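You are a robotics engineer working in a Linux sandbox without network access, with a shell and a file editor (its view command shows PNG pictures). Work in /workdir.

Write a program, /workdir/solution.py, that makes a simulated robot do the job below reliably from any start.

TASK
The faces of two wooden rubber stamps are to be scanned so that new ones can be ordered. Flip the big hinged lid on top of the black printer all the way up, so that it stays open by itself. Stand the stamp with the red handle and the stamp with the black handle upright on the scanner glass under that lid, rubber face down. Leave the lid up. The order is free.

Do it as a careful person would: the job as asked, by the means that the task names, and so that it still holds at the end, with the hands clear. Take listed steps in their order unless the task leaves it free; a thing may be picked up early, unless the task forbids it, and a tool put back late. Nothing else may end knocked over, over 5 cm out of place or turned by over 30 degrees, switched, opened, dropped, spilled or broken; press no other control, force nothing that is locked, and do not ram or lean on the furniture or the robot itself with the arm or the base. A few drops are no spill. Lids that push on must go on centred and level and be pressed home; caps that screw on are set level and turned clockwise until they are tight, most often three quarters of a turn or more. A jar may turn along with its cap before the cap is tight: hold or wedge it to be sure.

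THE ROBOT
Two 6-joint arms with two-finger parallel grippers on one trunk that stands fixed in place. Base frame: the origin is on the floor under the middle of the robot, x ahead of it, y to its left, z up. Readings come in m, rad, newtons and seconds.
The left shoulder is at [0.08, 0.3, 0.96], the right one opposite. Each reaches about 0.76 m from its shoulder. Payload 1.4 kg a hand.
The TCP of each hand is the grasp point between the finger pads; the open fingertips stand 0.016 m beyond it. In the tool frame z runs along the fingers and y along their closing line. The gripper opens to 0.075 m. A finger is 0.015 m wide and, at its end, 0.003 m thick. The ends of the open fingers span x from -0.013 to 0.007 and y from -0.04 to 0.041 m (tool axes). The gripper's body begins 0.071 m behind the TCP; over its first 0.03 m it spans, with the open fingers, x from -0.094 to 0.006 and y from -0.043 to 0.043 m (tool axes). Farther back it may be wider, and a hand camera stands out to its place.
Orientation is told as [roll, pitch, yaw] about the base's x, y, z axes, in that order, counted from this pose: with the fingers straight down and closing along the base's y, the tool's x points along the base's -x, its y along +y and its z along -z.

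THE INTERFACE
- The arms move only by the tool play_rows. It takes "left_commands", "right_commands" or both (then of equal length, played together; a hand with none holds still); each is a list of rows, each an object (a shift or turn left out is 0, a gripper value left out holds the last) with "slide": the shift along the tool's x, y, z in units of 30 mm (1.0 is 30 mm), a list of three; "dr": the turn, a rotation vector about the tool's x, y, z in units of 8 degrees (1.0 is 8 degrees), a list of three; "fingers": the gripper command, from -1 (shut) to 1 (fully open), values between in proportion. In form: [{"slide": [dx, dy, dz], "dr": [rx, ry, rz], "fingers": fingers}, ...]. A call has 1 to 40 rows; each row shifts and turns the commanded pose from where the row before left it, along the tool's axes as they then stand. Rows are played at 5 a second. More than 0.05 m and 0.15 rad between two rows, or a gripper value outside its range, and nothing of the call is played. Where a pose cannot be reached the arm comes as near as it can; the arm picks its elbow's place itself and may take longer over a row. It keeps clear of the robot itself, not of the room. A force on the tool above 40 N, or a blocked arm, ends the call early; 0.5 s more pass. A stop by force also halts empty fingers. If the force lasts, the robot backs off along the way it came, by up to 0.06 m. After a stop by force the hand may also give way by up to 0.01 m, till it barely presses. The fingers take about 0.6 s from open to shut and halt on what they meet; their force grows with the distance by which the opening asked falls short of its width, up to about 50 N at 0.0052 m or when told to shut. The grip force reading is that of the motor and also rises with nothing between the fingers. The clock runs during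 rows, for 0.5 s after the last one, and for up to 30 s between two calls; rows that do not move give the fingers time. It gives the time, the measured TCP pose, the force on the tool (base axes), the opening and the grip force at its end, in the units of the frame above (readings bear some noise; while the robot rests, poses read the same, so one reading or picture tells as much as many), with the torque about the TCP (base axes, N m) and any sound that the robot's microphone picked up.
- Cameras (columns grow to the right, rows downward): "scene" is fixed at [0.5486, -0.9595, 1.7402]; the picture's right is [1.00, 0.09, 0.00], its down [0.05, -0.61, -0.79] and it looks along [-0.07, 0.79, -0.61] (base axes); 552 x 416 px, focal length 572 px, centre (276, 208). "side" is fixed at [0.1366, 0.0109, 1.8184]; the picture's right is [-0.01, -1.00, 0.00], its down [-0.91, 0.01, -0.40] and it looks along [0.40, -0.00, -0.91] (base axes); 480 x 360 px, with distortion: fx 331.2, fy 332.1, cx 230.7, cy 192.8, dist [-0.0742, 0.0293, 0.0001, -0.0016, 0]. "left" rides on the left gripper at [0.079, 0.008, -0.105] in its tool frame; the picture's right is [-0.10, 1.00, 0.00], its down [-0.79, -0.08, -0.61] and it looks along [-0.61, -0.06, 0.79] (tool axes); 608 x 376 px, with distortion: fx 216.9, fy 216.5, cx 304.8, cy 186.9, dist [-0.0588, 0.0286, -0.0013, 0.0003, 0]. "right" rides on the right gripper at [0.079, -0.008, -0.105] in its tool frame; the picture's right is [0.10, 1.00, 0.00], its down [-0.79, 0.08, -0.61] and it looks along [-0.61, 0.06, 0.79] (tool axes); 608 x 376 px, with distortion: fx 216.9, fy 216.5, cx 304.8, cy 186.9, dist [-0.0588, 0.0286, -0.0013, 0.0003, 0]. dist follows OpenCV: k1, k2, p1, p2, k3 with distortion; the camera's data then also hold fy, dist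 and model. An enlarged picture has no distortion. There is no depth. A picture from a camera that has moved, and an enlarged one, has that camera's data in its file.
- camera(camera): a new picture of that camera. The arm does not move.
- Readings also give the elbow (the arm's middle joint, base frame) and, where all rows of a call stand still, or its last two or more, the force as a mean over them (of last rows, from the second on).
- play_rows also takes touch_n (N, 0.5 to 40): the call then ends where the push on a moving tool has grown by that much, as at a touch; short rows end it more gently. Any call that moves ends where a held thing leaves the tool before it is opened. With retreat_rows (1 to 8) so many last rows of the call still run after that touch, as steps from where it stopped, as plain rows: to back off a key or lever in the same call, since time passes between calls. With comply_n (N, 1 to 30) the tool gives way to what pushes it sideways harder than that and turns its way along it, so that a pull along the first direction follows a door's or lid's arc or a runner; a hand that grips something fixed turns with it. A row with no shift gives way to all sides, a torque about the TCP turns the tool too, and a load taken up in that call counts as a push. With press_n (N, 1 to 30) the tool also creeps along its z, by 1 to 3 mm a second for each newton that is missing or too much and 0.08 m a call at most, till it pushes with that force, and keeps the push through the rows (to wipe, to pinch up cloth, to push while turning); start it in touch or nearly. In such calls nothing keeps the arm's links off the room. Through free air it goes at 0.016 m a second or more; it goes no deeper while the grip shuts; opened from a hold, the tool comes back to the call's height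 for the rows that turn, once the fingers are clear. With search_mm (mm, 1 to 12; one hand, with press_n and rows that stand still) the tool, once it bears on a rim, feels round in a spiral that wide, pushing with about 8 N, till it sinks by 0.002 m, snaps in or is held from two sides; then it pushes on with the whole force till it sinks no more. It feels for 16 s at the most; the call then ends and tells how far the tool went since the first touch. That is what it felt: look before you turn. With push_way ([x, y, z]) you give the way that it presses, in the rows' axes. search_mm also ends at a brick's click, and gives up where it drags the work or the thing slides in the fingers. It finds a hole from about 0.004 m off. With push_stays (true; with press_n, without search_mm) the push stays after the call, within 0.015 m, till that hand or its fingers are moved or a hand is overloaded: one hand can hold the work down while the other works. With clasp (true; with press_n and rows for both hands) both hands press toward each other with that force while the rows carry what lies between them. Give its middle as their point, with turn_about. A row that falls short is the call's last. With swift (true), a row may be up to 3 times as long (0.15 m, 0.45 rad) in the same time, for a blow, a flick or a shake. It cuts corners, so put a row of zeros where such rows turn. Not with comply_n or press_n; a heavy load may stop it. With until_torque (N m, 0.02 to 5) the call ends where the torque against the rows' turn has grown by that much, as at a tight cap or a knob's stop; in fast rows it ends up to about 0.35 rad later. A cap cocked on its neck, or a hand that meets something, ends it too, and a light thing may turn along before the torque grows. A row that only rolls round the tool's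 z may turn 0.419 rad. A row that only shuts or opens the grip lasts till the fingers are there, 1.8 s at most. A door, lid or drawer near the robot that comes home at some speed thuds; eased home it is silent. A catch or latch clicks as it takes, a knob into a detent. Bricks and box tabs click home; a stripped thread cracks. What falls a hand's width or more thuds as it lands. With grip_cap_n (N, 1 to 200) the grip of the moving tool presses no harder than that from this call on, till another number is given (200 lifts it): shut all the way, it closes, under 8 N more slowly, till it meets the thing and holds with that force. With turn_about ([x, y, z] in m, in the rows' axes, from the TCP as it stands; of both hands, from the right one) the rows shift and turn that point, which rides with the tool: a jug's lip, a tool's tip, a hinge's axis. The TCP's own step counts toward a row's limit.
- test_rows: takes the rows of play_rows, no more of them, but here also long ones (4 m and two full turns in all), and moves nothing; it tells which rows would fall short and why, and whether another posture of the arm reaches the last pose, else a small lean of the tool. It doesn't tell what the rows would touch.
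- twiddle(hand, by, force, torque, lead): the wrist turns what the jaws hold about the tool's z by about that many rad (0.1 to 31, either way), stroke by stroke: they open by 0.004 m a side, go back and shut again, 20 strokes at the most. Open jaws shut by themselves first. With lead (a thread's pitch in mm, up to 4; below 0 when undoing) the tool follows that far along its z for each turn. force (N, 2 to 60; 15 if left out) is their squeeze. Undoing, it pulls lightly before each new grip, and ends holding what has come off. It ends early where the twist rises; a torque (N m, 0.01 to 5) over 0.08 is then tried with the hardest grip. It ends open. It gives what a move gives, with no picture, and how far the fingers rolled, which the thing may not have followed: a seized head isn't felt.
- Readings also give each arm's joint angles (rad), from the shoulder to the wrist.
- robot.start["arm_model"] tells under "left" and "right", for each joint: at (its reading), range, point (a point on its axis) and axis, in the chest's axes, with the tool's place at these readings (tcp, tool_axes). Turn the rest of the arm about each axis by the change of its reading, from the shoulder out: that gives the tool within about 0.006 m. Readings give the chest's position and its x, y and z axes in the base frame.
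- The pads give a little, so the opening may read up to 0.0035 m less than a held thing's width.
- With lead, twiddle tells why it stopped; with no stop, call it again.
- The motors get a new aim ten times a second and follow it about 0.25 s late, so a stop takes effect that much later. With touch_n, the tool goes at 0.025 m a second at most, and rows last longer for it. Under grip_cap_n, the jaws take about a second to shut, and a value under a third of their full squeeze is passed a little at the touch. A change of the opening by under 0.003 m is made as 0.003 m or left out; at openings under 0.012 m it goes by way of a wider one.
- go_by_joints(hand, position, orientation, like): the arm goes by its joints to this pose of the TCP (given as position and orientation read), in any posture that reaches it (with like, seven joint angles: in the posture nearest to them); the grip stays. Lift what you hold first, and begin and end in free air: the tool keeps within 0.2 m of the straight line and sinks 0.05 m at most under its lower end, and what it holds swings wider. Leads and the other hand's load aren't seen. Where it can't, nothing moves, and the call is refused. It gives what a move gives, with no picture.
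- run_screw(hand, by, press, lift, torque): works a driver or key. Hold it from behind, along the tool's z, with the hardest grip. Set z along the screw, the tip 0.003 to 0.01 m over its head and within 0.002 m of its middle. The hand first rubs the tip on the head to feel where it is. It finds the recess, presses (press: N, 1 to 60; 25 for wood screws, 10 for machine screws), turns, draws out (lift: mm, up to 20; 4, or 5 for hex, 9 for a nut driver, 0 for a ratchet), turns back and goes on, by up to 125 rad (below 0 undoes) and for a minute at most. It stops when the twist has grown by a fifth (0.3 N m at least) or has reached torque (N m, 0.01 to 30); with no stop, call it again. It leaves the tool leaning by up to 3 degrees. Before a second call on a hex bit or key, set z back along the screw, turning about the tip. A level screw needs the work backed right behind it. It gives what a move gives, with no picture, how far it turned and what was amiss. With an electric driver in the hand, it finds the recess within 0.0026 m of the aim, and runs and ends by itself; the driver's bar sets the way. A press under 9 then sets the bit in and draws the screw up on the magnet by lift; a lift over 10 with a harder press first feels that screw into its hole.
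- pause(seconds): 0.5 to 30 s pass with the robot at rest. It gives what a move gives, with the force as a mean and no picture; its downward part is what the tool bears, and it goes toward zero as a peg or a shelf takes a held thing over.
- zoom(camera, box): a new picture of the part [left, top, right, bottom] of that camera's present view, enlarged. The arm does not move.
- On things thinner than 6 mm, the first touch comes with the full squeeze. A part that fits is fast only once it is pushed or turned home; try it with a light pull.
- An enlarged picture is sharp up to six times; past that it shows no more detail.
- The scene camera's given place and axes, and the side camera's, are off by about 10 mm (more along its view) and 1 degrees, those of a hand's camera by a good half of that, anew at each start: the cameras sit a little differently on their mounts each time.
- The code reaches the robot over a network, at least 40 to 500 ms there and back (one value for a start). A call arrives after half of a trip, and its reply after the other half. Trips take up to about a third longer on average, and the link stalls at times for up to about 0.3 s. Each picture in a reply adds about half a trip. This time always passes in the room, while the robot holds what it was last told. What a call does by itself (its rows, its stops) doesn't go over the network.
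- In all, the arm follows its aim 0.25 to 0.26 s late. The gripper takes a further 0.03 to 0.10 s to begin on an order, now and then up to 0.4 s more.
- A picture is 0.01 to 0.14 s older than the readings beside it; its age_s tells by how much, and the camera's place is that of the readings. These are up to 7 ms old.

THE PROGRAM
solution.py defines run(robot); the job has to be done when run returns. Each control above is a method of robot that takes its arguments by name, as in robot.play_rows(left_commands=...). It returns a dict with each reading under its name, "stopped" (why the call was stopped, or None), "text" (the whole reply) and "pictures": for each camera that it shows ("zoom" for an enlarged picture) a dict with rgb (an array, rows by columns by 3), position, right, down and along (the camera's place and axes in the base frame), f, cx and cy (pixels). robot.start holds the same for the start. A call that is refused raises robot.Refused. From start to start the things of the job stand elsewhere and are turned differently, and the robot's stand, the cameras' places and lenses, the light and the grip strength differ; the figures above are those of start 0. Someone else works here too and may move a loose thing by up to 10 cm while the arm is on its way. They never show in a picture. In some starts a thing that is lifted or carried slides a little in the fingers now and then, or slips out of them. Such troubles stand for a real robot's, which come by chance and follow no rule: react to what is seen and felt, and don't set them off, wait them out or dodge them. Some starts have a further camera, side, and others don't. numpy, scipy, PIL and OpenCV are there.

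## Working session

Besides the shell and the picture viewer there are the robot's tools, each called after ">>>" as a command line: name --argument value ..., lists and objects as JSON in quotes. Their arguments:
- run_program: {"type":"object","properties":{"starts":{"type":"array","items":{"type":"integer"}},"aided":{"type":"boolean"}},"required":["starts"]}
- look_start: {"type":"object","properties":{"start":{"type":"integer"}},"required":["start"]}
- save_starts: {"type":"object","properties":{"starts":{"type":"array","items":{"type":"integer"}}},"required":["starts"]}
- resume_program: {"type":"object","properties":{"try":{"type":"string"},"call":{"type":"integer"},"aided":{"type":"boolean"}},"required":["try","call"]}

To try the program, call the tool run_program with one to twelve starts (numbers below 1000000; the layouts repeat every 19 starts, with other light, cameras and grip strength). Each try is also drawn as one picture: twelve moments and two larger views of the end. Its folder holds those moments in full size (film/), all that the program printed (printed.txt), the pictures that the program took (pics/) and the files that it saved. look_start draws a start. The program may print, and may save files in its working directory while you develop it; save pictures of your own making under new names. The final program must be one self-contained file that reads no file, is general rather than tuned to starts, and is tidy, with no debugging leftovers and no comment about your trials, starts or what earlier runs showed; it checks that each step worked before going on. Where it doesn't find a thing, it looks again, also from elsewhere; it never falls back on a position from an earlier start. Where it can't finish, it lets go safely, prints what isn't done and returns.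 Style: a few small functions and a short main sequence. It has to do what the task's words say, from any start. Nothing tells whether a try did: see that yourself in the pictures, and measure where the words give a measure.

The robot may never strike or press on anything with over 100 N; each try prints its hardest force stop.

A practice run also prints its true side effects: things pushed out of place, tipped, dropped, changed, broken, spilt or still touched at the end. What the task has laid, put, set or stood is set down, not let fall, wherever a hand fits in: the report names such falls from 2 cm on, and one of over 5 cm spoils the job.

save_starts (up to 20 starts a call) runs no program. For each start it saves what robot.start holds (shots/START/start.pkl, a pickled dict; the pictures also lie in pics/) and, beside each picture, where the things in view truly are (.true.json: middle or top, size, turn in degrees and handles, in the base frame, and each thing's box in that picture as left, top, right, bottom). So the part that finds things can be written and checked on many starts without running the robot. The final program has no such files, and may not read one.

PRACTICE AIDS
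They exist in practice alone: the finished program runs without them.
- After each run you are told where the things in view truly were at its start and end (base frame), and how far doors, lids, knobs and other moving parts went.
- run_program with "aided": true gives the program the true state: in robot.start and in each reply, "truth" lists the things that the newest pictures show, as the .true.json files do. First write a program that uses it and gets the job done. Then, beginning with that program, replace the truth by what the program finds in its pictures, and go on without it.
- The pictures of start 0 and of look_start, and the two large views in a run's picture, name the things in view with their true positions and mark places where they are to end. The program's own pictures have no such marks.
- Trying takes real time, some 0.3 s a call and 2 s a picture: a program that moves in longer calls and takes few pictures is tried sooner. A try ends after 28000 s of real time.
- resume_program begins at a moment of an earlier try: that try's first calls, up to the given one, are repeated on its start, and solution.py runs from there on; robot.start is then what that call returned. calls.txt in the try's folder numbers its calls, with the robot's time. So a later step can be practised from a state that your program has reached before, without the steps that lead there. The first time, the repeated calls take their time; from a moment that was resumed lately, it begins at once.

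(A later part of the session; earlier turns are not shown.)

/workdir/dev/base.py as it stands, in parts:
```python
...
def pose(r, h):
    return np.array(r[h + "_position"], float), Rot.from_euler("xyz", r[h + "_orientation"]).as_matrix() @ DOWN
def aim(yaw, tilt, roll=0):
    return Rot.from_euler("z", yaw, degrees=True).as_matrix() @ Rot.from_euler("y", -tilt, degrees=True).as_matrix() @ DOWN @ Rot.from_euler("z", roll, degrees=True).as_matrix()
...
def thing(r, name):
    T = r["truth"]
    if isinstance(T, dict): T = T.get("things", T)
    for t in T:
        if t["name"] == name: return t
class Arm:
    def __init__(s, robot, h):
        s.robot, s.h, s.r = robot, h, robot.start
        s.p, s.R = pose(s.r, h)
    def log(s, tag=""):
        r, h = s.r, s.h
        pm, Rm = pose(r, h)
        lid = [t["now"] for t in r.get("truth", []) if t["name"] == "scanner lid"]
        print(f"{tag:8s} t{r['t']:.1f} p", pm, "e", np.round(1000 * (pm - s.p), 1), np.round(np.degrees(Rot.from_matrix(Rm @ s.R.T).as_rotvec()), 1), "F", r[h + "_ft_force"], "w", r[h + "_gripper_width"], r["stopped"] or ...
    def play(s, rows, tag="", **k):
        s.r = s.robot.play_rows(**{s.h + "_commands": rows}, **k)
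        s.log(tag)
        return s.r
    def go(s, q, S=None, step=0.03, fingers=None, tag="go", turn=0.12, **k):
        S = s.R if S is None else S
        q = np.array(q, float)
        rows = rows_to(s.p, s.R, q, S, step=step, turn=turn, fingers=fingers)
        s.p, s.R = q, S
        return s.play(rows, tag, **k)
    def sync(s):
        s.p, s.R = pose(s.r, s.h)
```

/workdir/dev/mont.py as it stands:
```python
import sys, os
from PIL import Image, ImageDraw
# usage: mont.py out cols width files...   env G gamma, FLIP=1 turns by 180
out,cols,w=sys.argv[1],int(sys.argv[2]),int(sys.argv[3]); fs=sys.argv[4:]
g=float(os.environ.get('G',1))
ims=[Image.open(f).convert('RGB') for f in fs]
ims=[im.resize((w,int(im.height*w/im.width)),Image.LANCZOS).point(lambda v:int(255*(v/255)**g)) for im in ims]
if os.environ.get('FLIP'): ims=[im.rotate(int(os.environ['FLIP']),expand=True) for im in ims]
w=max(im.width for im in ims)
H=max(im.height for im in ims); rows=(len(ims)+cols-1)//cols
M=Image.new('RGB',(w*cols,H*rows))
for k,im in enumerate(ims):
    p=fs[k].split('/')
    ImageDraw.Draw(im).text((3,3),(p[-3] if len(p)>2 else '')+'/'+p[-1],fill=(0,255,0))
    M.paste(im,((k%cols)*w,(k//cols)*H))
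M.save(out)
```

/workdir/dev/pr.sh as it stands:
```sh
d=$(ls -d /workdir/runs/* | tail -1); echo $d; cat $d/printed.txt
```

>>> resume_program --try "runs/005_start0" --call 26 --aided true

```text
start 0: the program ran to its end; ended at 51 s after 16 calls; force stops 0; side effects: printer lid was not taken as far as it goes; picture: runs/006_start0/film.png
truly, at the start (base frame, m): scanner lid middle [0.664, -0.07, 0.855], turned to -0.0 degrees (shut 0.0, open 88.0); paid stamp middle [0.396, 0.277, 0.754], turned -145.0 degrees; scanner glass top [0.663, -0.07, 0.842], turned -90.0 degrees; true copy stamp middle [0.481, 0.225, 0.754], turned -118.0 degrees; printer power key middle [0.561, -0.254, 0.864], slid to -0.0 (shut 0.0, open 0.002); printer copy key middle [0.587, -0.254, 0.864], slid to -0.0 (shut 0.0, open 0.002); printer test page key middle [0.613, -0.254, 0.864], slid to -0.0 (shut 0.0, open 0.002); handwritten note middle [0.545, -0.404, 0.75], its own corners [[0.452, -0.452, 0.75], [0.626, -0.471, 0.75], [0.638, -0.356, 0.75], [0.464, -0.338, 0.75]], 100% lying open; printer head cleaning key middle [0.639, -0.254, 0.864], slid to -0.0 (shut 0.0, open 0.002); printer output flap middle [0.535, -0.102, 0.787], turned to 0.0 degrees (shut 0.0, open 88.0); paper slip middle [0.424, -0.095, 0.72], its own corners [[0.415, -0.145, 0.72], [0.474, -0.08, 0.72], [0.434, -0.044, 0.72], [0.375, -0.109, 0.72]], 100% lying open; usb lead middle [0.544, -0.543, 0.768]; paper cassette middle [0.609, -0.102, 0.734], slid to 0.0 (shut 0.0, open 0.165); wad of copy paper middle [0.623, -0.102, 0.733], turned -90.0 degrees; printer plug middle [0.711, -0.421, 0.784], turned 12.0 degrees; printer cord middle [0.73, -0.338, 0.763]
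truly, at the end (base frame, m): scanner lid middle [0.664, -0.07, 0.855], turned to -0.0 degrees (shut 0.0, open 88.0); paid stamp middle [0.396, 0.277, 0.754], turned -145.0 degrees; scanner glass top [0.663, -0.07, 0.842], turned -90.0 degrees; true copy stamp middle [0.481, 0.225, 0.754], turned -118.0 degrees; printer power key middle [0.561, -0.254, 0.864], slid to -0.0 (shut 0.0, open 0.002); printer copy key middle [0.587, -0.254, 0.864], slid to -0.0 (shut 0.0, open 0.002); printer test page key middle [0.613, -0.254, 0.864], slid to -0.0 (shut 0.0, open 0.002); printer head cleaning key middle [0.639, -0.254, 0.864], slid to -0.0 (shut 0.0, open 0.002); printer output flap middle [0.535, -0.102, 0.787], turned to 0.0 degrees (shut 0.0, open 88.0); printer middle [0.681, -0.102, 0.794], turned -90.0 degrees; paper cassette middle [0.609, -0.102, 0.734], slid to 0.0 (shut 0.0, open 0.165); wad of copy paper middle [0.623, -0.102, 0.733], turned -90.0 degrees; ink port flap middle [0.791, -0.252, 0.871], turned to -0.0 degrees (shut 0.0, open 100.0); paper slip middle [0.424, -0.095, 0.72], its own corners [[0.415, -0.145, 0.72], [0.474, -0.08, 0.72], [0.434, -0.044, 0.72], [0.375, -0.109, 0.72]], 100% lying open; printer cord middle [0.73, -0.338, 0.763]; handwritten note middle [0.545, -0.404, 0.75], its own corners [[0.452, -0.452, 0.75], [0.626, -0.471, 0.75], [0.638, -0.356, 0.75], [0.464, -0.338, 0.75]], 100% lying open
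truly, parts that move: scanner lid turns from 0 (shut) to 88 (open) degrees: -0 at the start, -0 to -0 on the way, -0 at the end; printer power key slides from 0 (shut) to 2 (open) mm: -0 at the start, -0 to -0 on the way, -0 at the end; printer copy key slides from 0 (shut) to 2 (open) mm: -0 at the start, -0 to -0 on the way, -0 at the end; printer test page key slides from 0 (shut) to 2 (open) mm: -0 at the start, -0 to -0 on the way, -0 at the end; printer head cleaning key slides from 0 (shut) to 2 (open) mm: -0 at the start, -0 to -0 on the way, -0 at the end; printer output flap turns from 0 (shut) to 88 (open) degrees: 0 at the start, 0 to 0 on the way, 0 at the end; paper cassette slides from 0 (shut) to 165 (open) mm: 0 at the start, 0 to 0 on the way, 0 at the end; ink port flap turns from 0 (shut) to 100 (open) degrees: -0 at the start, -0 to -0 on the way, -0 at the end
up       t34.2 p [ 0.5407 -0.146   0.8806] e [-14.8   3.  -29.3] [-1.6  5.2  1.5] F [-7.8, -1.2, -2.0] w 0.0601  [0.0]
up       t36.1 p [ 0.5408 -0.146   0.8811] e [-14.7   3.  -32.8] [-1.7  5.6  1.5] F [-3.5, 0.0, -5.4] w 0.0603  [0.0]
up       t37.6 p [ 0.5412 -0.146   0.8815] e [-14.3   3.  -36.4] [-1.8  6.2  1.6] F [-1.0, 1.1, -6.1] w 0.0603  [0.0]
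up       t39.0 p [ 0.5416 -0.1459  0.8816] e [-13.9   3.1 -40.3] [-2.   6.7  1.7] F [0.0, 2.0, -8.0] w 0.0603  [0.0]
up       t40.9 p [ 0.5399 -0.1466  0.8827] e [-15.6   2.4 -43.2] [-2.2  7.4  1.7] F [-0.5, 1.2, -6.9] w 0.0603  [0.0]
up       t42.4 p [ 0.5394 -0.1457  0.8915] e [-16.1   3.3 -38.4] [-2.   7.   2.1] F [-3.9, 0.0, -2.2] w 0.0603  [-0.0]
up       t43.8 p [ 0.5393 -0.1457  0.8968] e [-16.2   3.3 -37.1] [-1.9  6.9  2.1] F [-5.5, -0.8, -2.9] w 0.0603  [-0.0]
up       t45.7 p [ 0.5392 -0.1458  0.9003] e [-16.3   3.2 -37.6] [-1.9  6.6  2.1] F [-4.9, -1.3, -4.5] w 0.0601  [-0.0]
up       t47.2 p [ 0.5522 -0.1455  0.9314] e [ -3.3   3.5 -10.5] [-0.7  2.   1.3] F [0.6, 0.6, -1.1] w 0.0599  [-0.0]
up       t48.6 p [ 0.5533 -0.1469  0.9361] e [-2.2  2.1 -9.8] [-0.6  1.4  0.9] F [0.1, -1.0, -3.0] w 0.0599  [-0.0]
deep     t50.8 p [ 0.5707 -0.1476  0.9558] e [0.2 1.4 4.9] [ 0.  -0.6  0.3] F [-4.1, -1.0, 1.6] w 0.0599  [-0.0]
```

```bash
cd /workdir; cat >> dev/base.py <<'E'
J6 = [0, 1, 3, 4, 5, 6]
KP = np.array([80, 80, 80, 40, 10, 10.0])
class Kin:
    def __init__(s, start, h):
        m = start['arm_model'][h]; c = np.array(start['chest position'])
        s.at = np.array(m['at'])[J6]; s.rng = np.array(m['range'])[J6]; s.pt = np.array(m['point'])[J6] + c; s.ax = np.array(m['axis'])[J6]
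        s.ax /= np.linalg.norm(s.ax, axis=1)[:, None]
        s.tcp = np.array(m['tcp']) + c; s.R = Rot.from_matrix(np.array(m['tool_axes']).T).as_matrix()
    def fk(s, q, full=False):
        R = np.eye(3); t = np.zeros(3); pts = []; axs = []
        for i in range(6):
            pts.append(R @ s.pt[i] + t); axs.append(R @ s.ax[i])
            Ri = cv2.Rodrigues(s.ax[i] * (q[i] - s.at[i]))[0]
            t = t + R @ (s.pt[i] - Ri @ s.pt[i]); R = R @ Ri
        p = R @ s.tcp + t
        if full: return p, R @ s.R, np.array(pts), np.array(axs)
        return p, R @ s.R
    def ik(s, p, R, q=None, margin=0.0):
        q = s.at.copy() if q is None else q.copy()
        for it in range(100):
            pp, RR, pts, axs = s.fk(q, True)
            e = np.r_[p - pp, 0.2 * cv2.Rodrigues(R @ RR.T)[0].ravel()]
            if np.linalg.norm(e) < 1e-4: break
            Jm = np.vstack([np.cross(axs, pp - pts).T, 0.2 * axs.T])
            dq = Jm.T @ np.linalg.solve(Jm @ Jm.T + 1e-4 * np.eye(6), e)
            dq *= min(1, 0.4 / np.abs(dq).max())
            q = np.clip(q + dq, s.rng[:, 0] + margin, s.rng[:, 1] - margin)
        return q, np.linalg.norm(e)
    def loaded(s, p, R, tip, F):
        q, e = s.ik(p, R)
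        pp, RR, pts, axs = s.fk(q, True)
        q2 = q + np.cross(axs, pp + RR @ tip - pts) @ np.array(F, float) / KP
        if e > 1e-3 or (q2 < s.rng[:, 0]).any() or (q2 > s.rng[:, 1]).any(): print("LIMIT", e, q, q2)
        return s.fk(np.clip(q2, s.rng[:, 0] + 0.005, s.rng[:, 1] - 0.005))
E
cat dev/base.py > solution.py; cat >> solution.py <<'E'
def run(robot):
    A = Arm(robot, "right")
    K = Kin(pickle.load(open('/workdir/shots/0/start.pkl','rb')), "right")
    A.R = aim(0, 72, 90); A.p = np.array([0.5555, -0.149, 0.9059])
    tip = np.array([-0.003, -(0.06 / 2 + 0.0015), 0.016])
    for F in [(12,0,0),(16,0,0),(16,0,3),(16,0,6),(16,0,9),(16,0,12),(16,0,14),(14,0,14),(12,0,14)]:
        p, R = pose(A.r, "right")
        print("tip", p + R @ tip, F)
        A.go(*K.loaded(p, R, tip, F), step=0.006, tag="F")
        robot.zoom(camera="right", box=[204, 120, 404, 250])
        if (pose(A.r, "right")[0])[2] > 0.95: break
E
```

```text
(no output)
```

>>> resume_program --try "runs/005_start0" --call 26 --aided true

```text
start 0: the program ran to its end; ended at 50 s after 16 calls; force stops 0; side effects: printer lid is still touched; printer lid was not taken as far as it goes; printer lid does not stay where it was left; picture: runs/007_start0/film.png
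truly, at the start (base frame, m): scanner lid middle [0.664, -0.07, 0.855], turned to -0.0 degrees (shut 0.0, open 88.0); paid stamp middle [0.396, 0.277, 0.754], turned -145.0 degrees; scanner glass top [0.663, -0.07, 0.842], turned -90.0 degrees; true copy stamp middle [0.481, 0.225, 0.754], turned -118.0 degrees; printer power key middle [0.561, -0.254, 0.864], slid to -0.0 (shut 0.0, open 0.002); printer copy key middle [0.587, -0.254, 0.864], slid to -0.0 (shut 0.0, open 0.002); printer test page key middle [0.613, -0.254, 0.864], slid to -0.0 (shut 0.0, open 0.002); handwritten note middle [0.545, -0.404, 0.75], its own corners [[0.452, -0.452, 0.75], [0.626, -0.471, 0.75], [0.638, -0.356, 0.75], [0.464, -0.338, 0.75]], 100% lying open; printer head cleaning key middle [0.639, -0.254, 0.864], slid to -0.0 (shut 0.0, open 0.002); printer output flap middle [0.535, -0.102, 0.787], turned to 0.0 degrees (shut 0.0, open 88.0); paper slip middle [0.424, -0.095, 0.72], its own corners [[0.415, -0.145, 0.72], [0.474, -0.08, 0.72], [0.434, -0.044, 0.72], [0.375, -0.109, 0.72]], 100% lying open; usb lead middle [0.544, -0.543, 0.768]; paper cassette middle [0.609, -0.102, 0.734], slid to 0.0 (shut 0.0, open 0.165); wad of copy paper middle [0.623, -0.102, 0.733], turned -90.0 degrees; printer plug middle [0.711, -0.421, 0.784], turned 12.0 degrees; printer cord middle [0.73, -0.338, 0.763]
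truly, at the end (base frame, m): scanner lid middle [0.672, -0.07, 0.9], turned to 20.8 degrees (shut 0.0, open 88.0); paid stamp middle [0.396, 0.277, 0.754], turned -145.0 degrees; scanner glass top [0.665, -0.07, 0.842], turned -90.0 degrees; true copy stamp middle [0.481, 0.225, 0.754], turned -118.0 degrees; printer power key middle [0.565, -0.255, 0.864], slid to -0.0 (shut 0.0, open 0.002); printer copy key middle [0.591, -0.255, 0.864], slid to -0.0 (shut 0.0, open 0.002); printer test page key middle [0.617, -0.255, 0.864], slid to -0.0 (shut 0.0, open 0.002); printer head cleaning key middle [0.643, -0.255, 0.864], slid to -0.0 (shut 0.0, open 0.002); printer output flap middle [0.538, -0.103, 0.787], turned to 0.0 degrees (shut 0.0, open 88.0); printer middle [0.684, -0.102, 0.794], turned -90.0 degrees; paper cassette middle [0.612, -0.103, 0.734], slid to 0.0 (shut 0.0, open 0.165); wad of copy paper middle [0.626, -0.103, 0.733], turned -90.0 degrees; ink port flap middle [0.795, -0.252, 0.871], turned to -0.0 degrees (shut 0.0, open 100.0); paper slip middle [0.424, -0.095, 0.72], its own corners [[0.415, -0.145, 0.72], [0.474, -0.08, 0.72], [0.434, -0.044, 0.72], [0.375, -0.109, 0.72]], 100% lying open; printer cord middle [0.733, -0.339, 0.763]; handwritten note middle [0.545, -0.404, 0.75], its own corners [[0.452, -0.452, 0.75], [0.626, -0.471, 0.75], [0.638, -0.356, 0.75], [0.464, -0.338, 0.75]], 100% lying open
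truly, parts that move: scanner lid turns from 0 (shut) to 88 (open) degrees: -0 at the start, -0 to 20.8 on the way, 20.8 at the end; printer power key slides from 0 (shut) to 2 (open) mm: -0 at the start, -0 to -0 on the way, -0 at the end; printer copy key slides from 0 (shut) to 2 (open) mm: -0 at the start, -0 to -0 on the way, -0 at the end; printer test page key slides from 0 (shut) to 2 (open) mm: -0 at the start, -0 to -0 on the way, -0 at the end; printer head cleaning key slides from 0 (shut) to 2 (open) mm: -0 at the start, -0 to -0 on the way, -0 at the end; printer output flap turns from 0 (shut) to 88 (open) degrees: 0 at the start, 0 to 0 on the way, 0 at the end; paper cassette slides from 0 (shut) to 165 (open) mm: 0 at the start, 0 to 0 on the way, 0 at the end; ink port flap turns from 0 (shut) to 100 (open) degrees: -0 at the start, -0 to -0 on the way, -0 at the end
tip [ 0.5429 -0.1499  0.8452] (12, 0, 0)
F        t34.4 p [ 0.5417 -0.1472  0.8808] e [-22.8  14.7 -35.5] [-1.3  6.9  4.7] F [-11.0, 0.2, -0.5] w 0.0601  [0.0]
tip [ 0.5437 -0.1509  0.8456] (16, 0, 0)
F        t36.5 p [ 0.5435 -0.1479  0.8808] e [-29.7  20.8 -48.8] [-1.7  9.5  6.1] F [-17.1, -2.0, 2.2] w 0.0605  [0.0]
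tip [ 0.5446 -0.1514  0.8455] (16, 0, 3)
F        t38.6 p [ 0.5451 -0.1481  0.8818] e [-35.3  19.9 -68. ] [-3.1 12.7  6.4] F [-14.0, -0.2, -1.3] w 0.0605  [0.0]
tip [ 0.5451 -0.1515  0.8465] (16, 0, 6)
F        t40.7 p [ 0.5467 -0.148   0.883 ] e [-40.2  19.2 -88.3] [-4.9 16.   6.9] F [-12.3, 0.4, -5.3] w 0.0607  [0.1]
tip [ 0.5454 -0.1513  0.8477] (16, 0, 9)
F        t42.9 p [ 0.5486 -0.1479  0.8839] e [ -44.5   18.4 -109.6] [-6.3 19.3  7.1] F [-7.0, 1.9, -10.4] w 0.0608  [0.1]
tip [ 0.5456 -0.1512  0.8487] (16, 0, 12)
F        t45.0 p [ 0.5508 -0.148   0.8847] e [ -48.4   17.5 -130.9] [-7.4 22.4  7.6] F [-5.8, 1.0, -13.1] w 0.061  [0.1]
tip [ 0.546  -0.1512  0.8497] (16, 0, 14)
F        t47.0 p [ 0.5565 -0.1504  0.9057] e [ -48.    14.8 -125. ] [-7.3 22.2  6.8] F [-11.8, -0.4, -9.6] w 0.061  [5.5]
tip [ 0.5511 -0.1529  0.8707] (14, 0, 14)
F        t48.9 p [ 0.5711 -0.1518  0.9556] e [-32.5  13.7 -89. ] [-5.8 16.3  5.2] F [-8.4, 0.7, -5.9] w 0.0607  [18.7]
```

```bash
cd /workdir; python3 - <<'E'
s=open('dev/base.py').read()
s=s.replace('''        s.log(tag)
        return s.r''','''        s.log(tag)
        LOG.append((tag, s.h, s.p.copy(), s.R.copy(), {k: v for k, v in s.r.items() if k not in ("pictures", "text")}))
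        pickle.dump(LOG, open("log.pkl", "wb"))
        return s.r''').replace("class Arm:","LOG = []\nclass Arm:")
s=s.replace('''p", pm, "e",''','''p", pm + Rm @ s.tip, "e",''').replace("s.robot, s.h, s.r = robot, h, robot.start","s.robot, s.h, s.r, s.tip = robot, h, robot.start, np.zeros(3)")
open('dev/base.py','w').write(s)
E
cat dev/base.py > solution.py; cat >> solution.py <<'E'
def run(robot):
    r = robot.start
    h = np.array(thing(r, "scanner lid")["handles"][0])
    piv = np.array(thing(r, "scanner lid")["pivot"])
    A = Arm(robot, "right"); K = Kin(r, "right")
    S = aim(0, 75, 90)
    w = 0.06
    A.tip = tip = np.array([-0.003, -(w / 2 + 0.0015), 0.016])
    y = h[1] - 0.03
    def at(): p, R = pose(A.r, "right"); return p + R @ tip
    def to(t, F=(0, 0, 0), S=S, **k): A.go(*K.loaded(np.array(t) - S @ tip, S, tip, F), **k)
    A.go([0.42, -0.22, 0.93], aim(0, 50, 45), fingers=2 * w / 0.075 - 1)
    to([h[0] + 0.02, y, 0.89])
    to([h[0] + 0.02, y, 0.862], (0, 0, -4), step=0.006, tag="top")
    top = at()[2]
    to([h[0] + 0.02, y, 0.89], step=0.015)
    to([h[0] - 0.025, y, 0.88], step=0.015)
    to([h[0] - 0.02, y, top - 0.006], step=0.015)
    to([h[0], y, top - 0.006], (5, 0, 0), step=0.006, tag="face")
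    robot.zoom(camera="right", box=[204, 120, 404, 250])
    x = at()[0]
    for k in range(1, 6):
        to([x, y, top - 0.006 - 0.003 * k], (6 + k * 0.6, 0, -k), step=0.004, tag="down")
    robot.zoom(camera="right", box=[204, 120, 404, 250])
    z0 = at()[2]
    for up in [0, 3, 5, 7, 9, 11, 13, 15, 17]:
        to(at(), (max(9, up + 1), 0, up), step=0.006, tag=f"F{up}")
        if at()[2] > z0 + 0.012: break
    robot.zoom(camera="right", box=[204, 120, 404, 250])
    def arc(a, rho=0.22):
        a = np.radians(a)
        return [piv[0] - rho * np.cos(a) - 0.014 * np.sin(a), y, piv[2] + rho * np.sin(a) - 0.014 * np.cos(a)]
    for a in [20, 30, 40, 50, 60, 70, 75, 80, 84, 88, 91]:
        to(arc(a), (3 * np.sin(np.radians(a)), 0, 3 * np.cos(np.radians(a))), S=aim(0, 75 + 15 * a / 90, 90), step=0.012, tag=f"a{a}")
    robot.zoom(camera="scene", box=[260, 100, 520, 360])
    to(arc(70), S=aim(0, 90, 90), step=0.012)
    to(arc(88) - np.array([0.25, 0.1, 0.05]), S=aim(0, 60, 0))
    robot.camera(camera="right")
    robot.camera(camera="scene")
    B = Arm(robot, "left")
    c = np.array(thing(r, "paid stamp")["centre"])
    B.go(c + [-0.03, 0, 0.1], aim(0, 50))
    robot.zoom(camera="left", box=[204, 20, 404, 150])
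    B.go(c + [-0.04, 0, 0.03], aim(0, 53))
    robot.zoom(camera="left", box=[204, 90, 404, 220])
    robot.zoom(camera="scene", box=[160, 120, 300, 240])
E
```

```text
(no output)
```

>>> run_program --starts '[0]' --aided true

```text
start 0: the program ran to its end; ended at 54 s after 37 calls; force stops 0; side effects: printer lid was not taken as far as it goes; picture: runs/008_start0/film.png
truly, at the start (base frame, m): scanner lid middle [0.664, -0.07, 0.855], turned to -0.0 degrees (shut 0.0, open 88.0); paid stamp middle [0.396, 0.277, 0.754], turned -145.0 degrees; scanner glass top [0.663, -0.07, 0.842], turned -90.0 degrees; true copy stamp middle [0.481, 0.225, 0.754], turned -118.0 degrees; printer power key middle [0.561, -0.254, 0.864], slid to -0.0 (shut 0.0, open 0.002); printer copy key middle [0.587, -0.254, 0.864], slid to -0.0 (shut 0.0, open 0.002); printer test page key middle [0.613, -0.254, 0.864], slid to -0.0 (shut 0.0, open 0.002); handwritten note middle [0.545, -0.404, 0.75], its own corners [[0.452, -0.452, 0.75], [0.626, -0.471, 0.75], [0.638, -0.356, 0.75], [0.464, -0.338, 0.75]], 100% lying open; printer head cleaning key middle [0.639, -0.254, 0.864], slid to -0.0 (shut 0.0, open 0.002); printer output flap middle [0.535, -0.102, 0.787], turned to 0.0 degrees (shut 0.0, open 88.0); paper slip middle [0.424, -0.095, 0.72], its own corners [[0.415, -0.145, 0.72], [0.474, -0.08, 0.72], [0.434, -0.044, 0.72], [0.375, -0.109, 0.72]], 100% lying open; usb lead middle [0.544, -0.543, 0.768]; paper cassette middle [0.609, -0.102, 0.734], slid to 0.0 (shut 0.0, open 0.165); wad of copy paper middle [0.623, -0.102, 0.733], turned -90.0 degrees; printer plug middle [0.711, -0.421, 0.784], turned 12.0 degrees; printer cord middle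 [0.73, -0.338, 0.763]
truly, at the end (base frame, m): scanner lid middle [0.664, -0.07, 0.855], turned to -0.0 degrees (shut 0.0, open 88.0); paid stamp middle [0.396, 0.277, 0.754], turned -145.0 degrees; scanner glass top [0.663, -0.07, 0.842], turned -90.0 degrees; true copy stamp middle [0.481, 0.225, 0.754], turned -118.0 degrees; printer power key middle [0.561, -0.254, 0.864], slid to -0.0 (shut 0.0, open 0.002); printer copy key middle [0.587, -0.254, 0.864], slid to -0.0 (shut 0.0, open 0.002); printer test page key middle [0.613, -0.254, 0.864], slid to -0.0 (shut 0.0, open 0.002); printer head cleaning key middle [0.639, -0.254, 0.864], slid to -0.0 (shut 0.0, open 0.002); printer output flap middle [0.535, -0.102, 0.787], turned to 0.0 degrees (shut 0.0, open 88.0); printer middle [0.681, -0.102, 0.794], turned -90.0 degrees; paper cassette middle [0.609, -0.102, 0.734], slid to 0.0 (shut 0.0, open 0.165); wad of copy paper middle [0.623, -0.102, 0.733], turned -90.0 degrees; paper slip middle [0.424, -0.095, 0.72], its own corners [[0.415, -0.145, 0.72], [0.474, -0.08, 0.72], [0.434, -0.044, 0.72], [0.375, -0.109, 0.72]], 100% lying open; ink port flap middle [0.791, -0.252, 0.871], turned to -0.0 degrees (shut 0.0, open 100.0); document folder middle [0.72, 0.24, 0.726], turned 3.0 degrees; handwritten note middle [0.545, -0.404, 0.75], its own corners [[0.452, -0.452, 0.75], [0.626, -0.471, 0.75], [0.638, -0.356, 0.75], [0.464, -0.338, 0.75]], 100% lying open
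truly, parts that move: scanner lid turns from 0 (shut) to 88 (open) degrees: -0 at the start, -0 to -0 on the way, -0 at the end; printer power key slides from 0 (shut) to 2 (open) mm: -0 at the start, -0 to -0 on the way, -0 at the end; printer copy key slides from 0 (shut) to 2 (open) mm: -0 at the start, -0 to -0 on the way, -0 at the end; printer test page key slides from 0 (shut) to 2 (open) mm: -0 at the start, -0 to -0 on the way, -0 at the end; printer head cleaning key slides from 0 (shut) to 2 (open) mm: -0 at the start, -0 to -0 on the way, -0 at the end; printer output flap turns from 0 (shut) to 88 (open) degrees: 0 at the start, 0 to 0 on the way, 0 at the end; paper cassette slides from 0 (shut) to 165 (open) mm: 0 at the start, 0 to 0 on the way, 0 at the end; ink port flap turns from 0 (shut) to 100 (open) degrees: -0 at the start, -0 to -0 on the way, -0 at the end
 3.8] [ 0.  -0.2  0.3] F [-4.9, -1.8, 1.1] w 0.0599  [-0.0]
down     t16.6 p [ 0.559  -0.1111  0.8715] e [-1.9  1.3  5.1] [ 0.3 -0.6  0.3] F [-4.0, -1.4, 0.6] w 0.0599  [-0.0]
down     t17.8 p [ 0.5592 -0.113   0.8663] e [-0.7  1.2  7.6] [ 0.6 -0.9  0.1] F [-3.9, -0.8, -0.6] w 0.0599  [-0.0]
down     t19.2 p [ 0.5599 -0.1131  0.8654] e [ 0.6  2.6 14.4] [ 1.2 -2.   0.3] F [-3.4, -0.8, 5.7] w 0.0599  [-0.0]
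down     t20.4 p [ 0.5615 -0.1128  0.8651] e [ 2.6  4.4 21.6] [ 1.9 -3.3  0.3] F [-4.4, -1.7, 5.0] w 0.0598  [-0.0]
down     t21.7 p [ 0.563  -0.1125  0.8646] e [ 4.6  6.1 28.5] [ 2.7 -4.7  0.4] F [-5.2, -1.2, 5.4] w 0.0598  [-0.0]
F0       t25.0 p [ 0.5775 -0.1257  0.8793] e [-2.2  0.7 -8.3] [-0.7  0.9  0.2] F [-0.7, -0.3, -2.6] w 0.0599  [-0.0]
a20      t27.5 p [ 0.5846 -0.104   0.9385] e [ 0.8 -2.2 -8.5] [-0.5  1.  -0.2] F [-0.7, -0.3, -3.4] w 0.0599  [-0.0]
a30      t29.2 p [ 0.5959 -0.1023  0.9727] e [ -1.1   1.1 -10.1] [-0.5  1.  -0. ] F [-2.2, 0.4, 0.3] w 0.0599  [-0.0]
a40      t30.8 p [ 0.6151 -0.1037  1.0046] e [ -0.9   1.1 -10. ] [-0.3  0.8 -0.2] F [-3.6, -0.9, -2.9] w 0.0599  [-0.0]
a50      t32.4 p [ 0.6379 -0.1053  1.0452] e [-3.3  0.5  4. ] [ 0.2 -0.5  0. ] F [-3.5, -0.3, 2.4] w 0.0599  [-0.0]
a60      t33.9 p [ 0.6676 -0.1056  1.0657] e [-2.8  1.4  4.2] [ 0.4 -0.5 -0.1] F [-7.5, -1.1, -1.2] w 0.0599  [-0.0]
a70      t35.3 p [ 0.7008 -0.1076  1.0798] e [-2.9  0.4  4.7] [ 0.5 -0.6 -0.3] F [-9.3, -2.6, -2.0] w 0.0599  [-0.0]
a75      t36.6 p [ 0.719  -0.1058  1.0839] e [-2.5  2.5  4.7] [ 0.5 -0.7 -0. ] F [-9.7, -2.0, -1.8] w 0.0599  [-0.0]
a80      t37.8 p [ 0.737  -0.1069  1.0874] e [-2.7  2.   6.1] [ 0.2 -0.4 -0.2] F [-8.1, -2.5, -1.5] w 0.0599  [-0.0]
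a84      t39.1 p [ 0.7518 -0.1072  1.088 ] e [-3.1  1.8  6.1] [ 0.2 -0.5  0.1] F [-8.0, -1.2, -0.9] w 0.0599  [-0.0]
a88      t40.3 p [ 0.7667 -0.107   1.0874] e [-3.3  2.2  6.4] [ 0.2 -0.3  0. ] F [-9.8, -2.9, -1.9] w 0.0599  [-0.0]
a91      t41.4 p [ 0.7788 -0.1067  1.0867] e [-3.   2.6  6.9] [ 0.3 -0.8 -0.1] F [-16.4, -4.1, -2.5] w 0.0599  [-0.0]
go       t44.2 p [ 0.703  -0.1022  1.0555] e [ 3.1  0.  -8.1] [-0.4  1.  -0.1] F [2.5, 1.8, 1.3] w 0.0599  [-0.0]
go       t47.8 p [ 0.521  -0.2001  1.0314] e [3.5 1.8 0.1] [ 0.3 -0.1  0.2] F [3.7, 1.0, -0.2] w 0.0599  [-0.0]
go       t51.3 p [0.366  0.2767 0.853 ] e [ 0.  -0.3 -1. ] [ 0.   0.4 -0.2] F [4.2, 1.1, -0.4] w 0.0751  [-0.0]
go       t53.2 p [0.3579 0.2769 0.7856] e [ 1.9 -0.1  1.6] [ 0.  -0.4  0. ] F [-0.6, 0.2, -0.9] w 0.0751  [-0.0]
```

```bash
cd /workdir; head -9 runs/008_start0/printed.txt; ls runs/008_start0/pics/*zoom.png;  G=0.6 python3 dev/mont.py /tmp/a.png 3 500 $(ls runs/008_start0/pics/*_zoom.png | sed -n '1p;2p;5p;6p;7p')
```

```text
go       t2.7 p [ 0.4198 -0.2452  0.9031] e [ 0.8 -0.8 -1.2] [-0.1  0.8  0.2] F [0.3, -1.0, -0.6] w 0.0599  [-0.0]
go       t5.2 p [ 0.5581 -0.1053  0.8898] e [-2.7 -2.9 -0.2] [-0.7  0.3  0.2] F [-4.2, -2.8, 3.3] w 0.0599  [-0.0]
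top      t8.0 p [ 0.5606 -0.1032  0.8652] e [ 7.6  2.2 29. ] [ 2.3 -4.5 -0.3] F [-0.6, -1.1, 3.2] w 0.0598  [-0.0]
go       t9.6 p [ 0.5583 -0.1046  0.8814] e [-2.  -2.1 -8.5] [-0.8  1.1 -0.1] F [0.9, -0.3, -0.7] w 0.0599  [-0.0]
go       t11.3 p [ 0.5174 -0.103   0.8744] e [ 2.  -0.5 -5.6] [-0.8  1.   0.1] F [3.5, 1.5, 0.6] w 0.0599  [-0.0]
go       t12.6 p [ 0.5193 -0.1034  0.8593] e [-1.4 -1.1  0.2] [-0.5  0.5 -0.1] F [-4.8, -2.7, 3.7] w 0.0599  [-0.0]
face     t14.6 p [ 0.5495 -0.1084  0.8755] e [-1.8  0.6  3.8] [ 0.  -0.2  0.3] F [-4.9, -1.8, 1.1] w 0.0599  [-0.0]
down     t16.6 p [ 0.559  -0.1111  0.8715] e [-1.9  1.3  5.1] [ 0.3 -0.6  0.3] F [-4.0, -1.4, 0.6] w 0.0599  [-0.0]
down     t17.8 p [ 0.5592 -0.113   0.8663] e [-0.7  1.2  7.6] [ 0.6 -0.9  0.1] F [-3.9, -0.8, -0.6] w 0.0599  [-0.0]
runs/008_start0/pics/010_zoom.png
runs/008_start0/pics/018_zoom.png
runs/008_start0/pics/020_zoom.png
runs/008_start0/pics/035_zoom.png
runs/008_start0/pics/042_zoom.png
runs/008_start0/pics/044_zoom.png
runs/008_start0/pics/045_zoom.png
```

View /tmp/a.png

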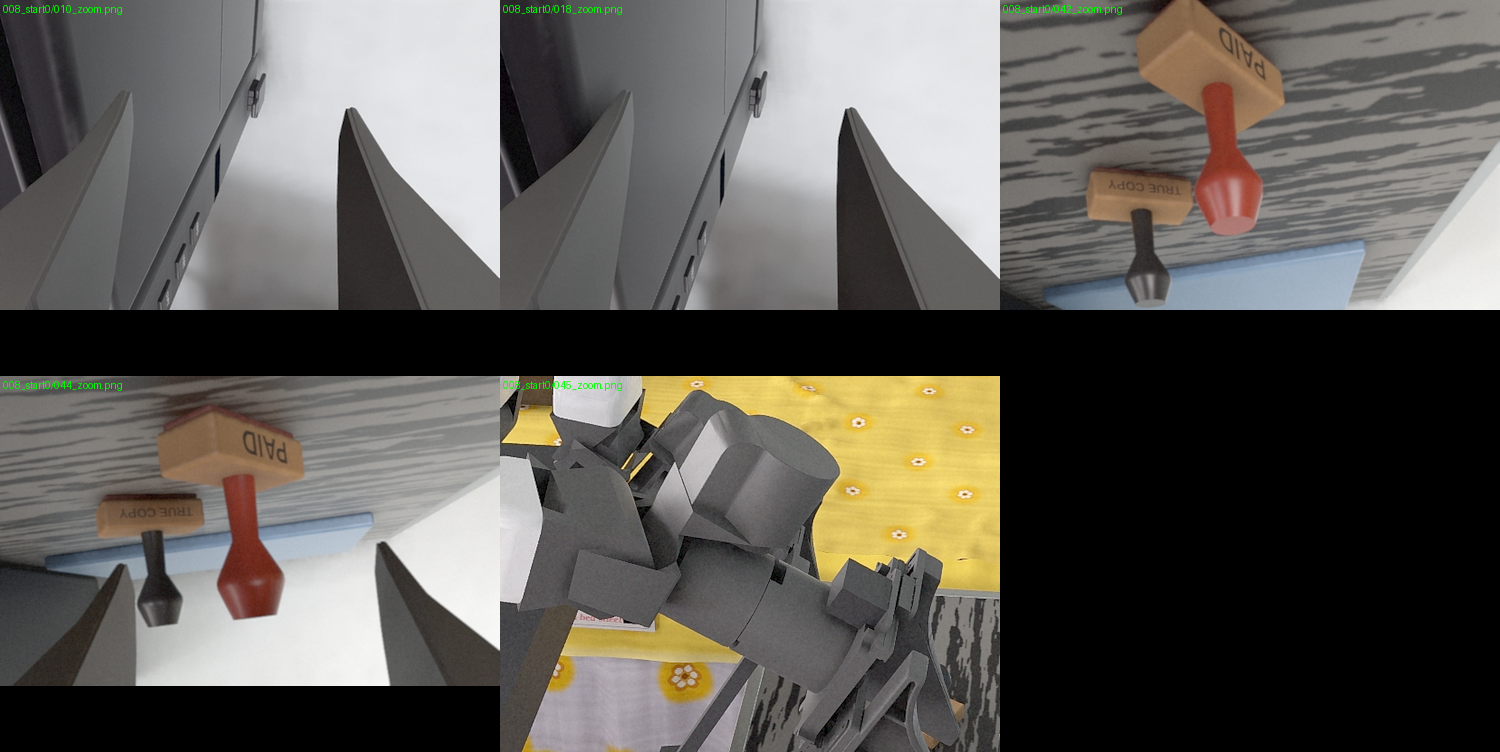

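```bash
cd /workdir; cat dev/base.py > solution.py; cat >> solution.py <<'E'
def run(robot):
    r = robot.start
    h = np.array(thing(r, "scanner lid")["handles"][0])
    piv = np.array(thing(r, "scanner lid")["pivot"])
    A = Arm(robot, "right"); K = Kin(r, "right")
    S = aim(0, 75, 90)
    w = 0.06
    A.tip = tip = np.array([-0.003, -(w / 2 + 0.0015), 0.016])
    y = h[1] - 0.03
    def at(): p, R = pose(A.r, "right"); return p + R @ tip
    def to(t, F=(0, 0, 0), S=S, **k): A.go(*K.loaded(np.array(t) - S @ tip, S, tip, F), **k)
    A.go([0.42, -0.22, 0.93], aim(0, 50, 45), fingers=2 * w / 0.075 - 1)
    to([h[0] + 0.02, y, 0.89])
    to([h[0] + 0.02, y, 0.84], step=0.006, tag="top")
    top = at()[2]
    to([h[0] + 0.02, y, 0.89], step=0.015)
    to([h[0] - 0.025, y, 0.88], step=0.015)
    to([h[0] - 0.02, y, top - 0.016], step=0.015)
    to([h[0] - 0.008, y, top - 0.016], step=0.004)
    for k in range(5):
        to([h[0] + 0.004 * k, y, top - 0.016], step=0.002, tag="in")
    robot.zoom(camera="right", box=[204, 120, 404, 250])
    z0 = at()[2]
    for up in [0, 3, 5, 7, 9, 11, 13, 15, 17]:
        to(at(), (max(9, up + 1), 0, up), step=0.006, tag=f"F{up}")
        if at()[2] > z0 + 0.012: break
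    robot.zoom(camera="right", box=[204, 120, 404, 250])
    def arc(a, rho=0.22):
        a = np.radians(a)
        return [piv[0] - rho * np.cos(a) - 0.014 * np.sin(a), y, piv[2] + rho * np.sin(a) - 0.014 * np.cos(a)]
    for a in [20, 30, 40, 50, 60, 70, 75, 80, 84, 88, 91]:
        to(arc(a), (3 * np.sin(np.radians(a)), 0, 3 * np.cos(np.radians(a))), S=aim(0, 75 + 15 * a / 90, 90), step=0.012, tag=f"a{a}")
    robot.zoom(camera="scene", box=[260, 100, 520, 360])
    to(arc(70), S=aim(0, 90, 90), step=0.012)
    to(arc(88) - np.array([0.25, 0.1, 0.05]), S=aim(0, 60, 0))
    robot.camera(camera="right")
    robot.camera(camera="scene")
    robot.camera(camera="side")
E
```

```text
(no output)
```

>>> run_program --starts '[0]' --aided true

```text
start 0: the program ran to its end; ended at 57 s after 38 calls; force stops 0; side effects: printer lid was not taken as far as it goes; picture: runs/009_start0/film.png
truly, at the start (base frame, m): scanner lid middle [0.664, -0.07, 0.855], turned to -0.0 degrees (shut 0.0, open 88.0); paid stamp middle [0.396, 0.277, 0.754], turned -145.0 degrees; scanner glass top [0.663, -0.07, 0.842], turned -90.0 degrees; true copy stamp middle [0.481, 0.225, 0.754], turned -118.0 degrees; printer power key middle [0.561, -0.254, 0.864], slid to -0.0 (shut 0.0, open 0.002); printer copy key middle [0.587, -0.254, 0.864], slid to -0.0 (shut 0.0, open 0.002); printer test page key middle [0.613, -0.254, 0.864], slid to -0.0 (shut 0.0, open 0.002); handwritten note middle [0.545, -0.404, 0.75], its own corners [[0.452, -0.452, 0.75], [0.626, -0.471, 0.75], [0.638, -0.356, 0.75], [0.464, -0.338, 0.75]], 100% lying open; printer head cleaning key middle [0.639, -0.254, 0.864], slid to -0.0 (shut 0.0, open 0.002); printer output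 flap middle [0.535, -0.102, 0.787], turned to 0.0 degrees (shut 0.0, open 88.0); paper slip middle [0.424, -0.095, 0.72], its own corners [[0.415, -0.145, 0.72], [0.474, -0.08, 0.72], [0.434, -0.044, 0.72], [0.375, -0.109, 0.72]], 100% lying open; usb lead middle [0.544, -0.543, 0.768]; paper cassette middle [0.609, -0.102, 0.734], slid to 0.0 (shut 0.0, open 0.165); wad of copy paper middle [0.623, -0.102, 0.733], turned -90.0 degrees; printer plug middle [0.711, -0.421, 0.784], turned 12.0 degrees; printer cord middle [0.73, -0.338, 0.763]
truly, at the end (base frame, m): scanner lid middle [0.664, -0.069, 0.855], turned to -0.0 degrees (shut 0.0, open 88.0); paid stamp middle [0.396, 0.277, 0.754], turned -145.0 degrees; scanner glass top [0.663, -0.07, 0.842], turned -90.0 degrees; true copy stamp middle [0.481, 0.225, 0.754], turned -118.0 degrees; printer power key middle [0.561, -0.254, 0.864], slid to -0.0 (shut 0.0, open 0.002); printer copy key middle [0.587, -0.254, 0.864], slid to -0.0 (shut 0.0, open 0.002); printer test page key middle [0.613, -0.254, 0.864], slid to -0.0 (shut 0.0, open 0.002); printer head cleaning key middle [0.639, -0.254, 0.864], slid to -0.0 (shut 0.0, open 0.002); printer output flap middle [0.536, -0.102, 0.787], turned to 0.0 degrees (shut 0.0, open 88.0); printer middle [0.681, -0.102, 0.794], turned -90.0 degrees; paper cassette middle [0.609, -0.102, 0.734], slid to 0.0 (shut 0.0, open 0.165); wad of copy paper middle [0.623, -0.102, 0.733], turned -90.0 degrees; paper slip middle [0.424, -0.095, 0.72], its own corners [[0.415, -0.145, 0.72], [0.474, -0.08, 0.72], [0.434, -0.044, 0.72], [0.375, -0.109, 0.72]], 100% lying open; ink port flap middle [0.791, -0.252, 0.871], turned to -0.0 degrees (shut 0.0, open 100.0); document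 folder middle [0.72, 0.24, 0.726], turned 3.0 degrees; handwritten note middle [0.545, -0.404, 0.75], its own corners [[0.452, -0.452, 0.75], [0.626, -0.471, 0.75], [0.638, -0.356, 0.75], [0.464, -0.338, 0.75]], 100% lying open
truly, parts that move: scanner lid turns from 0 (shut) to 88 (open) degrees: -0 at the start, -0 to -0 on the way, -0 at the end; printer power key slides from 0 (shut) to 2 (open) mm: -0 at the start, -0 to -0 on the way, -0 at the end; printer copy key slides from 0 (shut) to 2 (open) mm: -0 at the start, -0 to -0 on the way, -0 at the end; printer test page key slides from 0 (shut) to 2 (open) mm: -0 at the start, -0 to -0 on the way, -0 at the end; printer head cleaning key slides from 0 (shut) to 2 (open) mm: -0 at the start, -0 to -0 on the way, -0 at the end; printer output flap turns from 0 (shut) to 88 (open) degrees: 0 at the start, 0 to 0 on the way, 0 at the end; paper cassette slides from 0 (shut) to 165 (open) mm: 0 at the start, 0 to 0 on the way, 0 at the end; ink port flap turns from 0 (shut) to 100 (open) degrees: -0 at the start, -0 to -0 on the way, -0 at the end
7, 8.6] w 0.0598  [-0.0]
in       t21.9 p [ 0.5405 -0.1015  0.8522] e [-16.7   0.4   2.7] [ 0.1 -0.3 -0. ] F [-27.3, -8.3, 9.5] w 0.0596  [-0.0]
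F0       t24.2 p [ 0.5406 -0.1031  0.854 ] e [-16.2  11.7 -20.6] [-1.4  3.3  3.4] F [-10.0, -0.8, -1.4] w 0.0599  [-0.0]
F3       t25.9 p [ 0.5409 -0.1034  0.855 ] e [-20.2  11.5 -40.3] [-3.5  6.4  3.7] F [-8.7, 0.6, -0.1] w 0.0601  [-0.0]
F5       t27.3 p [ 0.5411 -0.1033  0.8559] e [-22.9  11.2 -53.2] [-4.8  8.4  3.9] F [-9.3, -1.0, -4.1] w 0.0603  [-0.0]
F7       t28.8 p [ 0.5413 -0.1036  0.8565] e [-24.9  10.3 -66.3] [-6.2 10.6  4.1] F [-9.2, -0.3, -5.8] w 0.0605  [-0.0]
F9       t30.2 p [ 0.5417 -0.1036  0.8575] e [-27.7  11.8 -81.6] [-7.7 13.1  4.7] F [-9.3, -0.2, -7.8] w 0.0607  [0.0]
F11      t31.9 p [ 0.5423 -0.1025  0.8617] e [-31.4  16.1 -96.7] [-9.  15.8  6.1] F [-14.6, -0.4, -5.9] w 0.0607  [0.0]
F13      t33.5 p [ 0.5856 -0.1125  0.9623] e [ -0.5   4.9 -21.8] [-2.1  2.8  1.3] F [1.0, -1.2, -1.2] w 0.0599  [-0.0]
a20      t35.6 p [ 0.5817 -0.1022  0.9385] e [-2.2 -0.5 -8.5] [-0.4  0.9 -0.1] F [0.3, 1.4, 0.1] w 0.0599  [-0.0]
a30      t37.3 p [ 0.5951 -0.1019  0.9728] e [ -1.9   1.4 -10. ] [-0.4  0.9 -0.1] F [-1.7, -0.2, -2.0] w 0.0599  [-0.0]
a40      t38.9 p [ 0.6141 -0.1023  1.0041] e [ -2.    2.3 -10.5] [-0.1  0.7 -0.2] F [-2.2, 0.2, -3.1] w 0.0599  [-0.0]
a50      t40.4 p [ 0.6376 -0.1044  1.0437] e [-3.7  1.5  2.5] [ 0.2 -0.5 -0.2] F [-5.2, -1.7, -0.3] w 0.0599  [-0.0]
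a60      t41.8 p [ 0.6666 -0.1057  1.0643] e [-3.8  1.3  2.8] [ 0.3 -0.5  0. ] F [-5.9, -1.7, -1.2] w 0.0599  [-0.0]
a70      t43.2 p [ 0.7001 -0.1064  1.0783] e [-3.5  1.6  3.3] [ 0.4 -0.4 -0.1] F [-11.1, -3.6, -0.6] w 0.0599  [-0.0]
a75      t44.5 p [ 0.7172 -0.1065  1.0838] e [-4.2  1.9  4.6] [ 0.5 -0.5 -0.2] F [-10.9, -3.1, -2.6] w 0.0599  [-0.0]
a80      t45.7 p [ 0.7356 -0.1069  1.0855] e [-4.3  1.9  4.1] [ 0.2 -0.6 -0.1] F [-8.9, -2.3, -1.2] w 0.0599  [-0.0]
a84      t47.0 p [ 0.7512 -0.1068  1.0868] e [-3.6  2.1  5. ] [ 0.4 -0.4 -0.1] F [-13.8, -3.6, -3.2] w 0.0599  [-0.0]
a88      t48.2 p [ 0.7663 -0.1067  1.0859] e [-3.9  2.4  4.8] [ 0.3 -0.6  0.1] F [-9.2, -3.6, -1.8] w 0.0599  [-0.0]
a91      t49.2 p [ 0.7775 -0.1065  1.0854] e [-4.2  2.7  5.6] [ 0.3 -0.5  0.1] F [-9.5, -2.9, -2.5] w 0.0599  [-0.0]
go       t52.0 p [ 0.7025 -0.1033  1.0548] e [ 2.5 -1.2 -8.9] [-0.2  0.9 -0. ] F [8.1, 1.9, 0.3] w 0.0599  [-0.0]
go       t55.6 p [ 0.5201 -0.2013  1.0297] e [ 2.7  0.7 -1.6] [0.1 0.1 0. ] F [6.2, 1.9, 1.3] w 0.0599  [-0.0]
```

```bash
cd /workdir; sh dev/pr.sh | head -18
```

```text
/workdir/runs/009_start0
go       t2.7 p [ 0.4199 -0.2455  0.9027] e [ 0.6 -1.  -1.7] [-0.2  0.5  0.4] F [3.7, 0.1, 0.2] w 0.0599  [-0.0]
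go       t5.2 p [ 0.5587 -0.1053  0.8899] e [-2.1 -3.1 -0.1] [-0.4  0.3  0.1] F [-4.2, -2.6, 3.6] w 0.0599  [-0.0]
top      t7.8 p [ 0.5664 -0.1006  0.8654] e [ 3.1  0.5 24.9] [ 1.6 -3.8 -0.2] F [-4.8, -3.0, 5.4] w 0.0598  [-0.0]
go       t9.4 p [ 0.5588 -0.1042  0.8816] e [-1.8 -1.9 -8.4] [-0.5  0.7 -0.2] F [3.0, -0.1, -4.9] w 0.0599  [-0.0]
go       t11.1 p [ 0.5166 -0.1027  0.8738] e [ 1.1 -0.2 -6.2] [-0.8  0.9  0.2] F [4.0, 0.9, -1.4] w 0.0599  [-0.0]
go       t12.6 p [ 0.5189 -0.1039  0.8488] e [-1.9 -1.6 -0.6] [-0.5  0.3 -0. ] F [-5.0, -2.4, 4.7] w 0.0599  [-0.0]
go       t14.3 p [ 0.5313 -0.102   0.8536] e [-2.  -0.1  4.1] [ 0.2 -0.6 -0.1] F [-3.4, -1.2, 2.4] w 0.0599  [-0.0]
in       t16.1 p [ 0.539  -0.1016  0.8531] e [-2.4  0.3  3.6] [ 0.3 -0.6 -0.2] F [-3.8, -0.8, 2.0] w 0.0599  [-0.0]
in       t17.6 p [ 0.5395 -0.1015  0.8529] e [-5.8  0.4  3.4] [ 0.2 -0.5 -0.1] F [-8.8, -3.1, 4.6] w 0.0599  [-0.0]
in       t19.0 p [ 0.5397 -0.1015  0.8525] e [-9.5  0.4  3. ] [ 0.2 -0.4 -0.1] F [-17.1, -4.7, 6.9] w 0.0598  [-0.0]
in       t20.4 p [ 0.5401 -0.1015  0.8524] e [-13.1   0.4   2.9] [ 0.1 -0.4 -0. ] F [-20.5, -6.7, 8.6] w 0.0598  [-0.0]
in       t21.9 p [ 0.5405 -0.1015  0.8522] e [-16.7   0.4   2.7] [ 0.1 -0.3 -0. ] F [-27.3, -8.3, 9.5] w 0.0596  [-0.0]
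F0       t24.2 p [ 0.5406 -0.1031  0.854 ] e [-16.2  11.7 -20.6] [-1.4  3.3  3.4] F [-10.0, -0.8, -1.4] w 0.0599  [-0.0]
F3       t25.9 p [ 0.5409 -0.1034  0.855 ] e [-20.2  11.5 -40.3] [-3.5  6.4  3.7] F [-8.7, 0.6, -0.1] w 0.0601  [-0.0]
F5       t27.3 p [ 0.5411 -0.1033  0.8559] e [-22.9  11.2 -53.2] [-4.8  8.4  3.9] F [-9.3, -1.0, -4.1] w 0.0603  [-0.0]
F7       t28.8 p [ 0.5413 -0.1036  0.8565] e [-24.9  10.3 -66.3] [-6.2 10.6  4.1] F [-9.2, -0.3, -5.8] w 0.0605  [-0.0]
F9       t30.2 p [ 0.5417 -0.1036  0.8575] e [-27.7  11.8 -81.6] [-7.7 13.1  4.7] F [-9.3, -0.2, -7.8] w 0.0607  [0.0]
```

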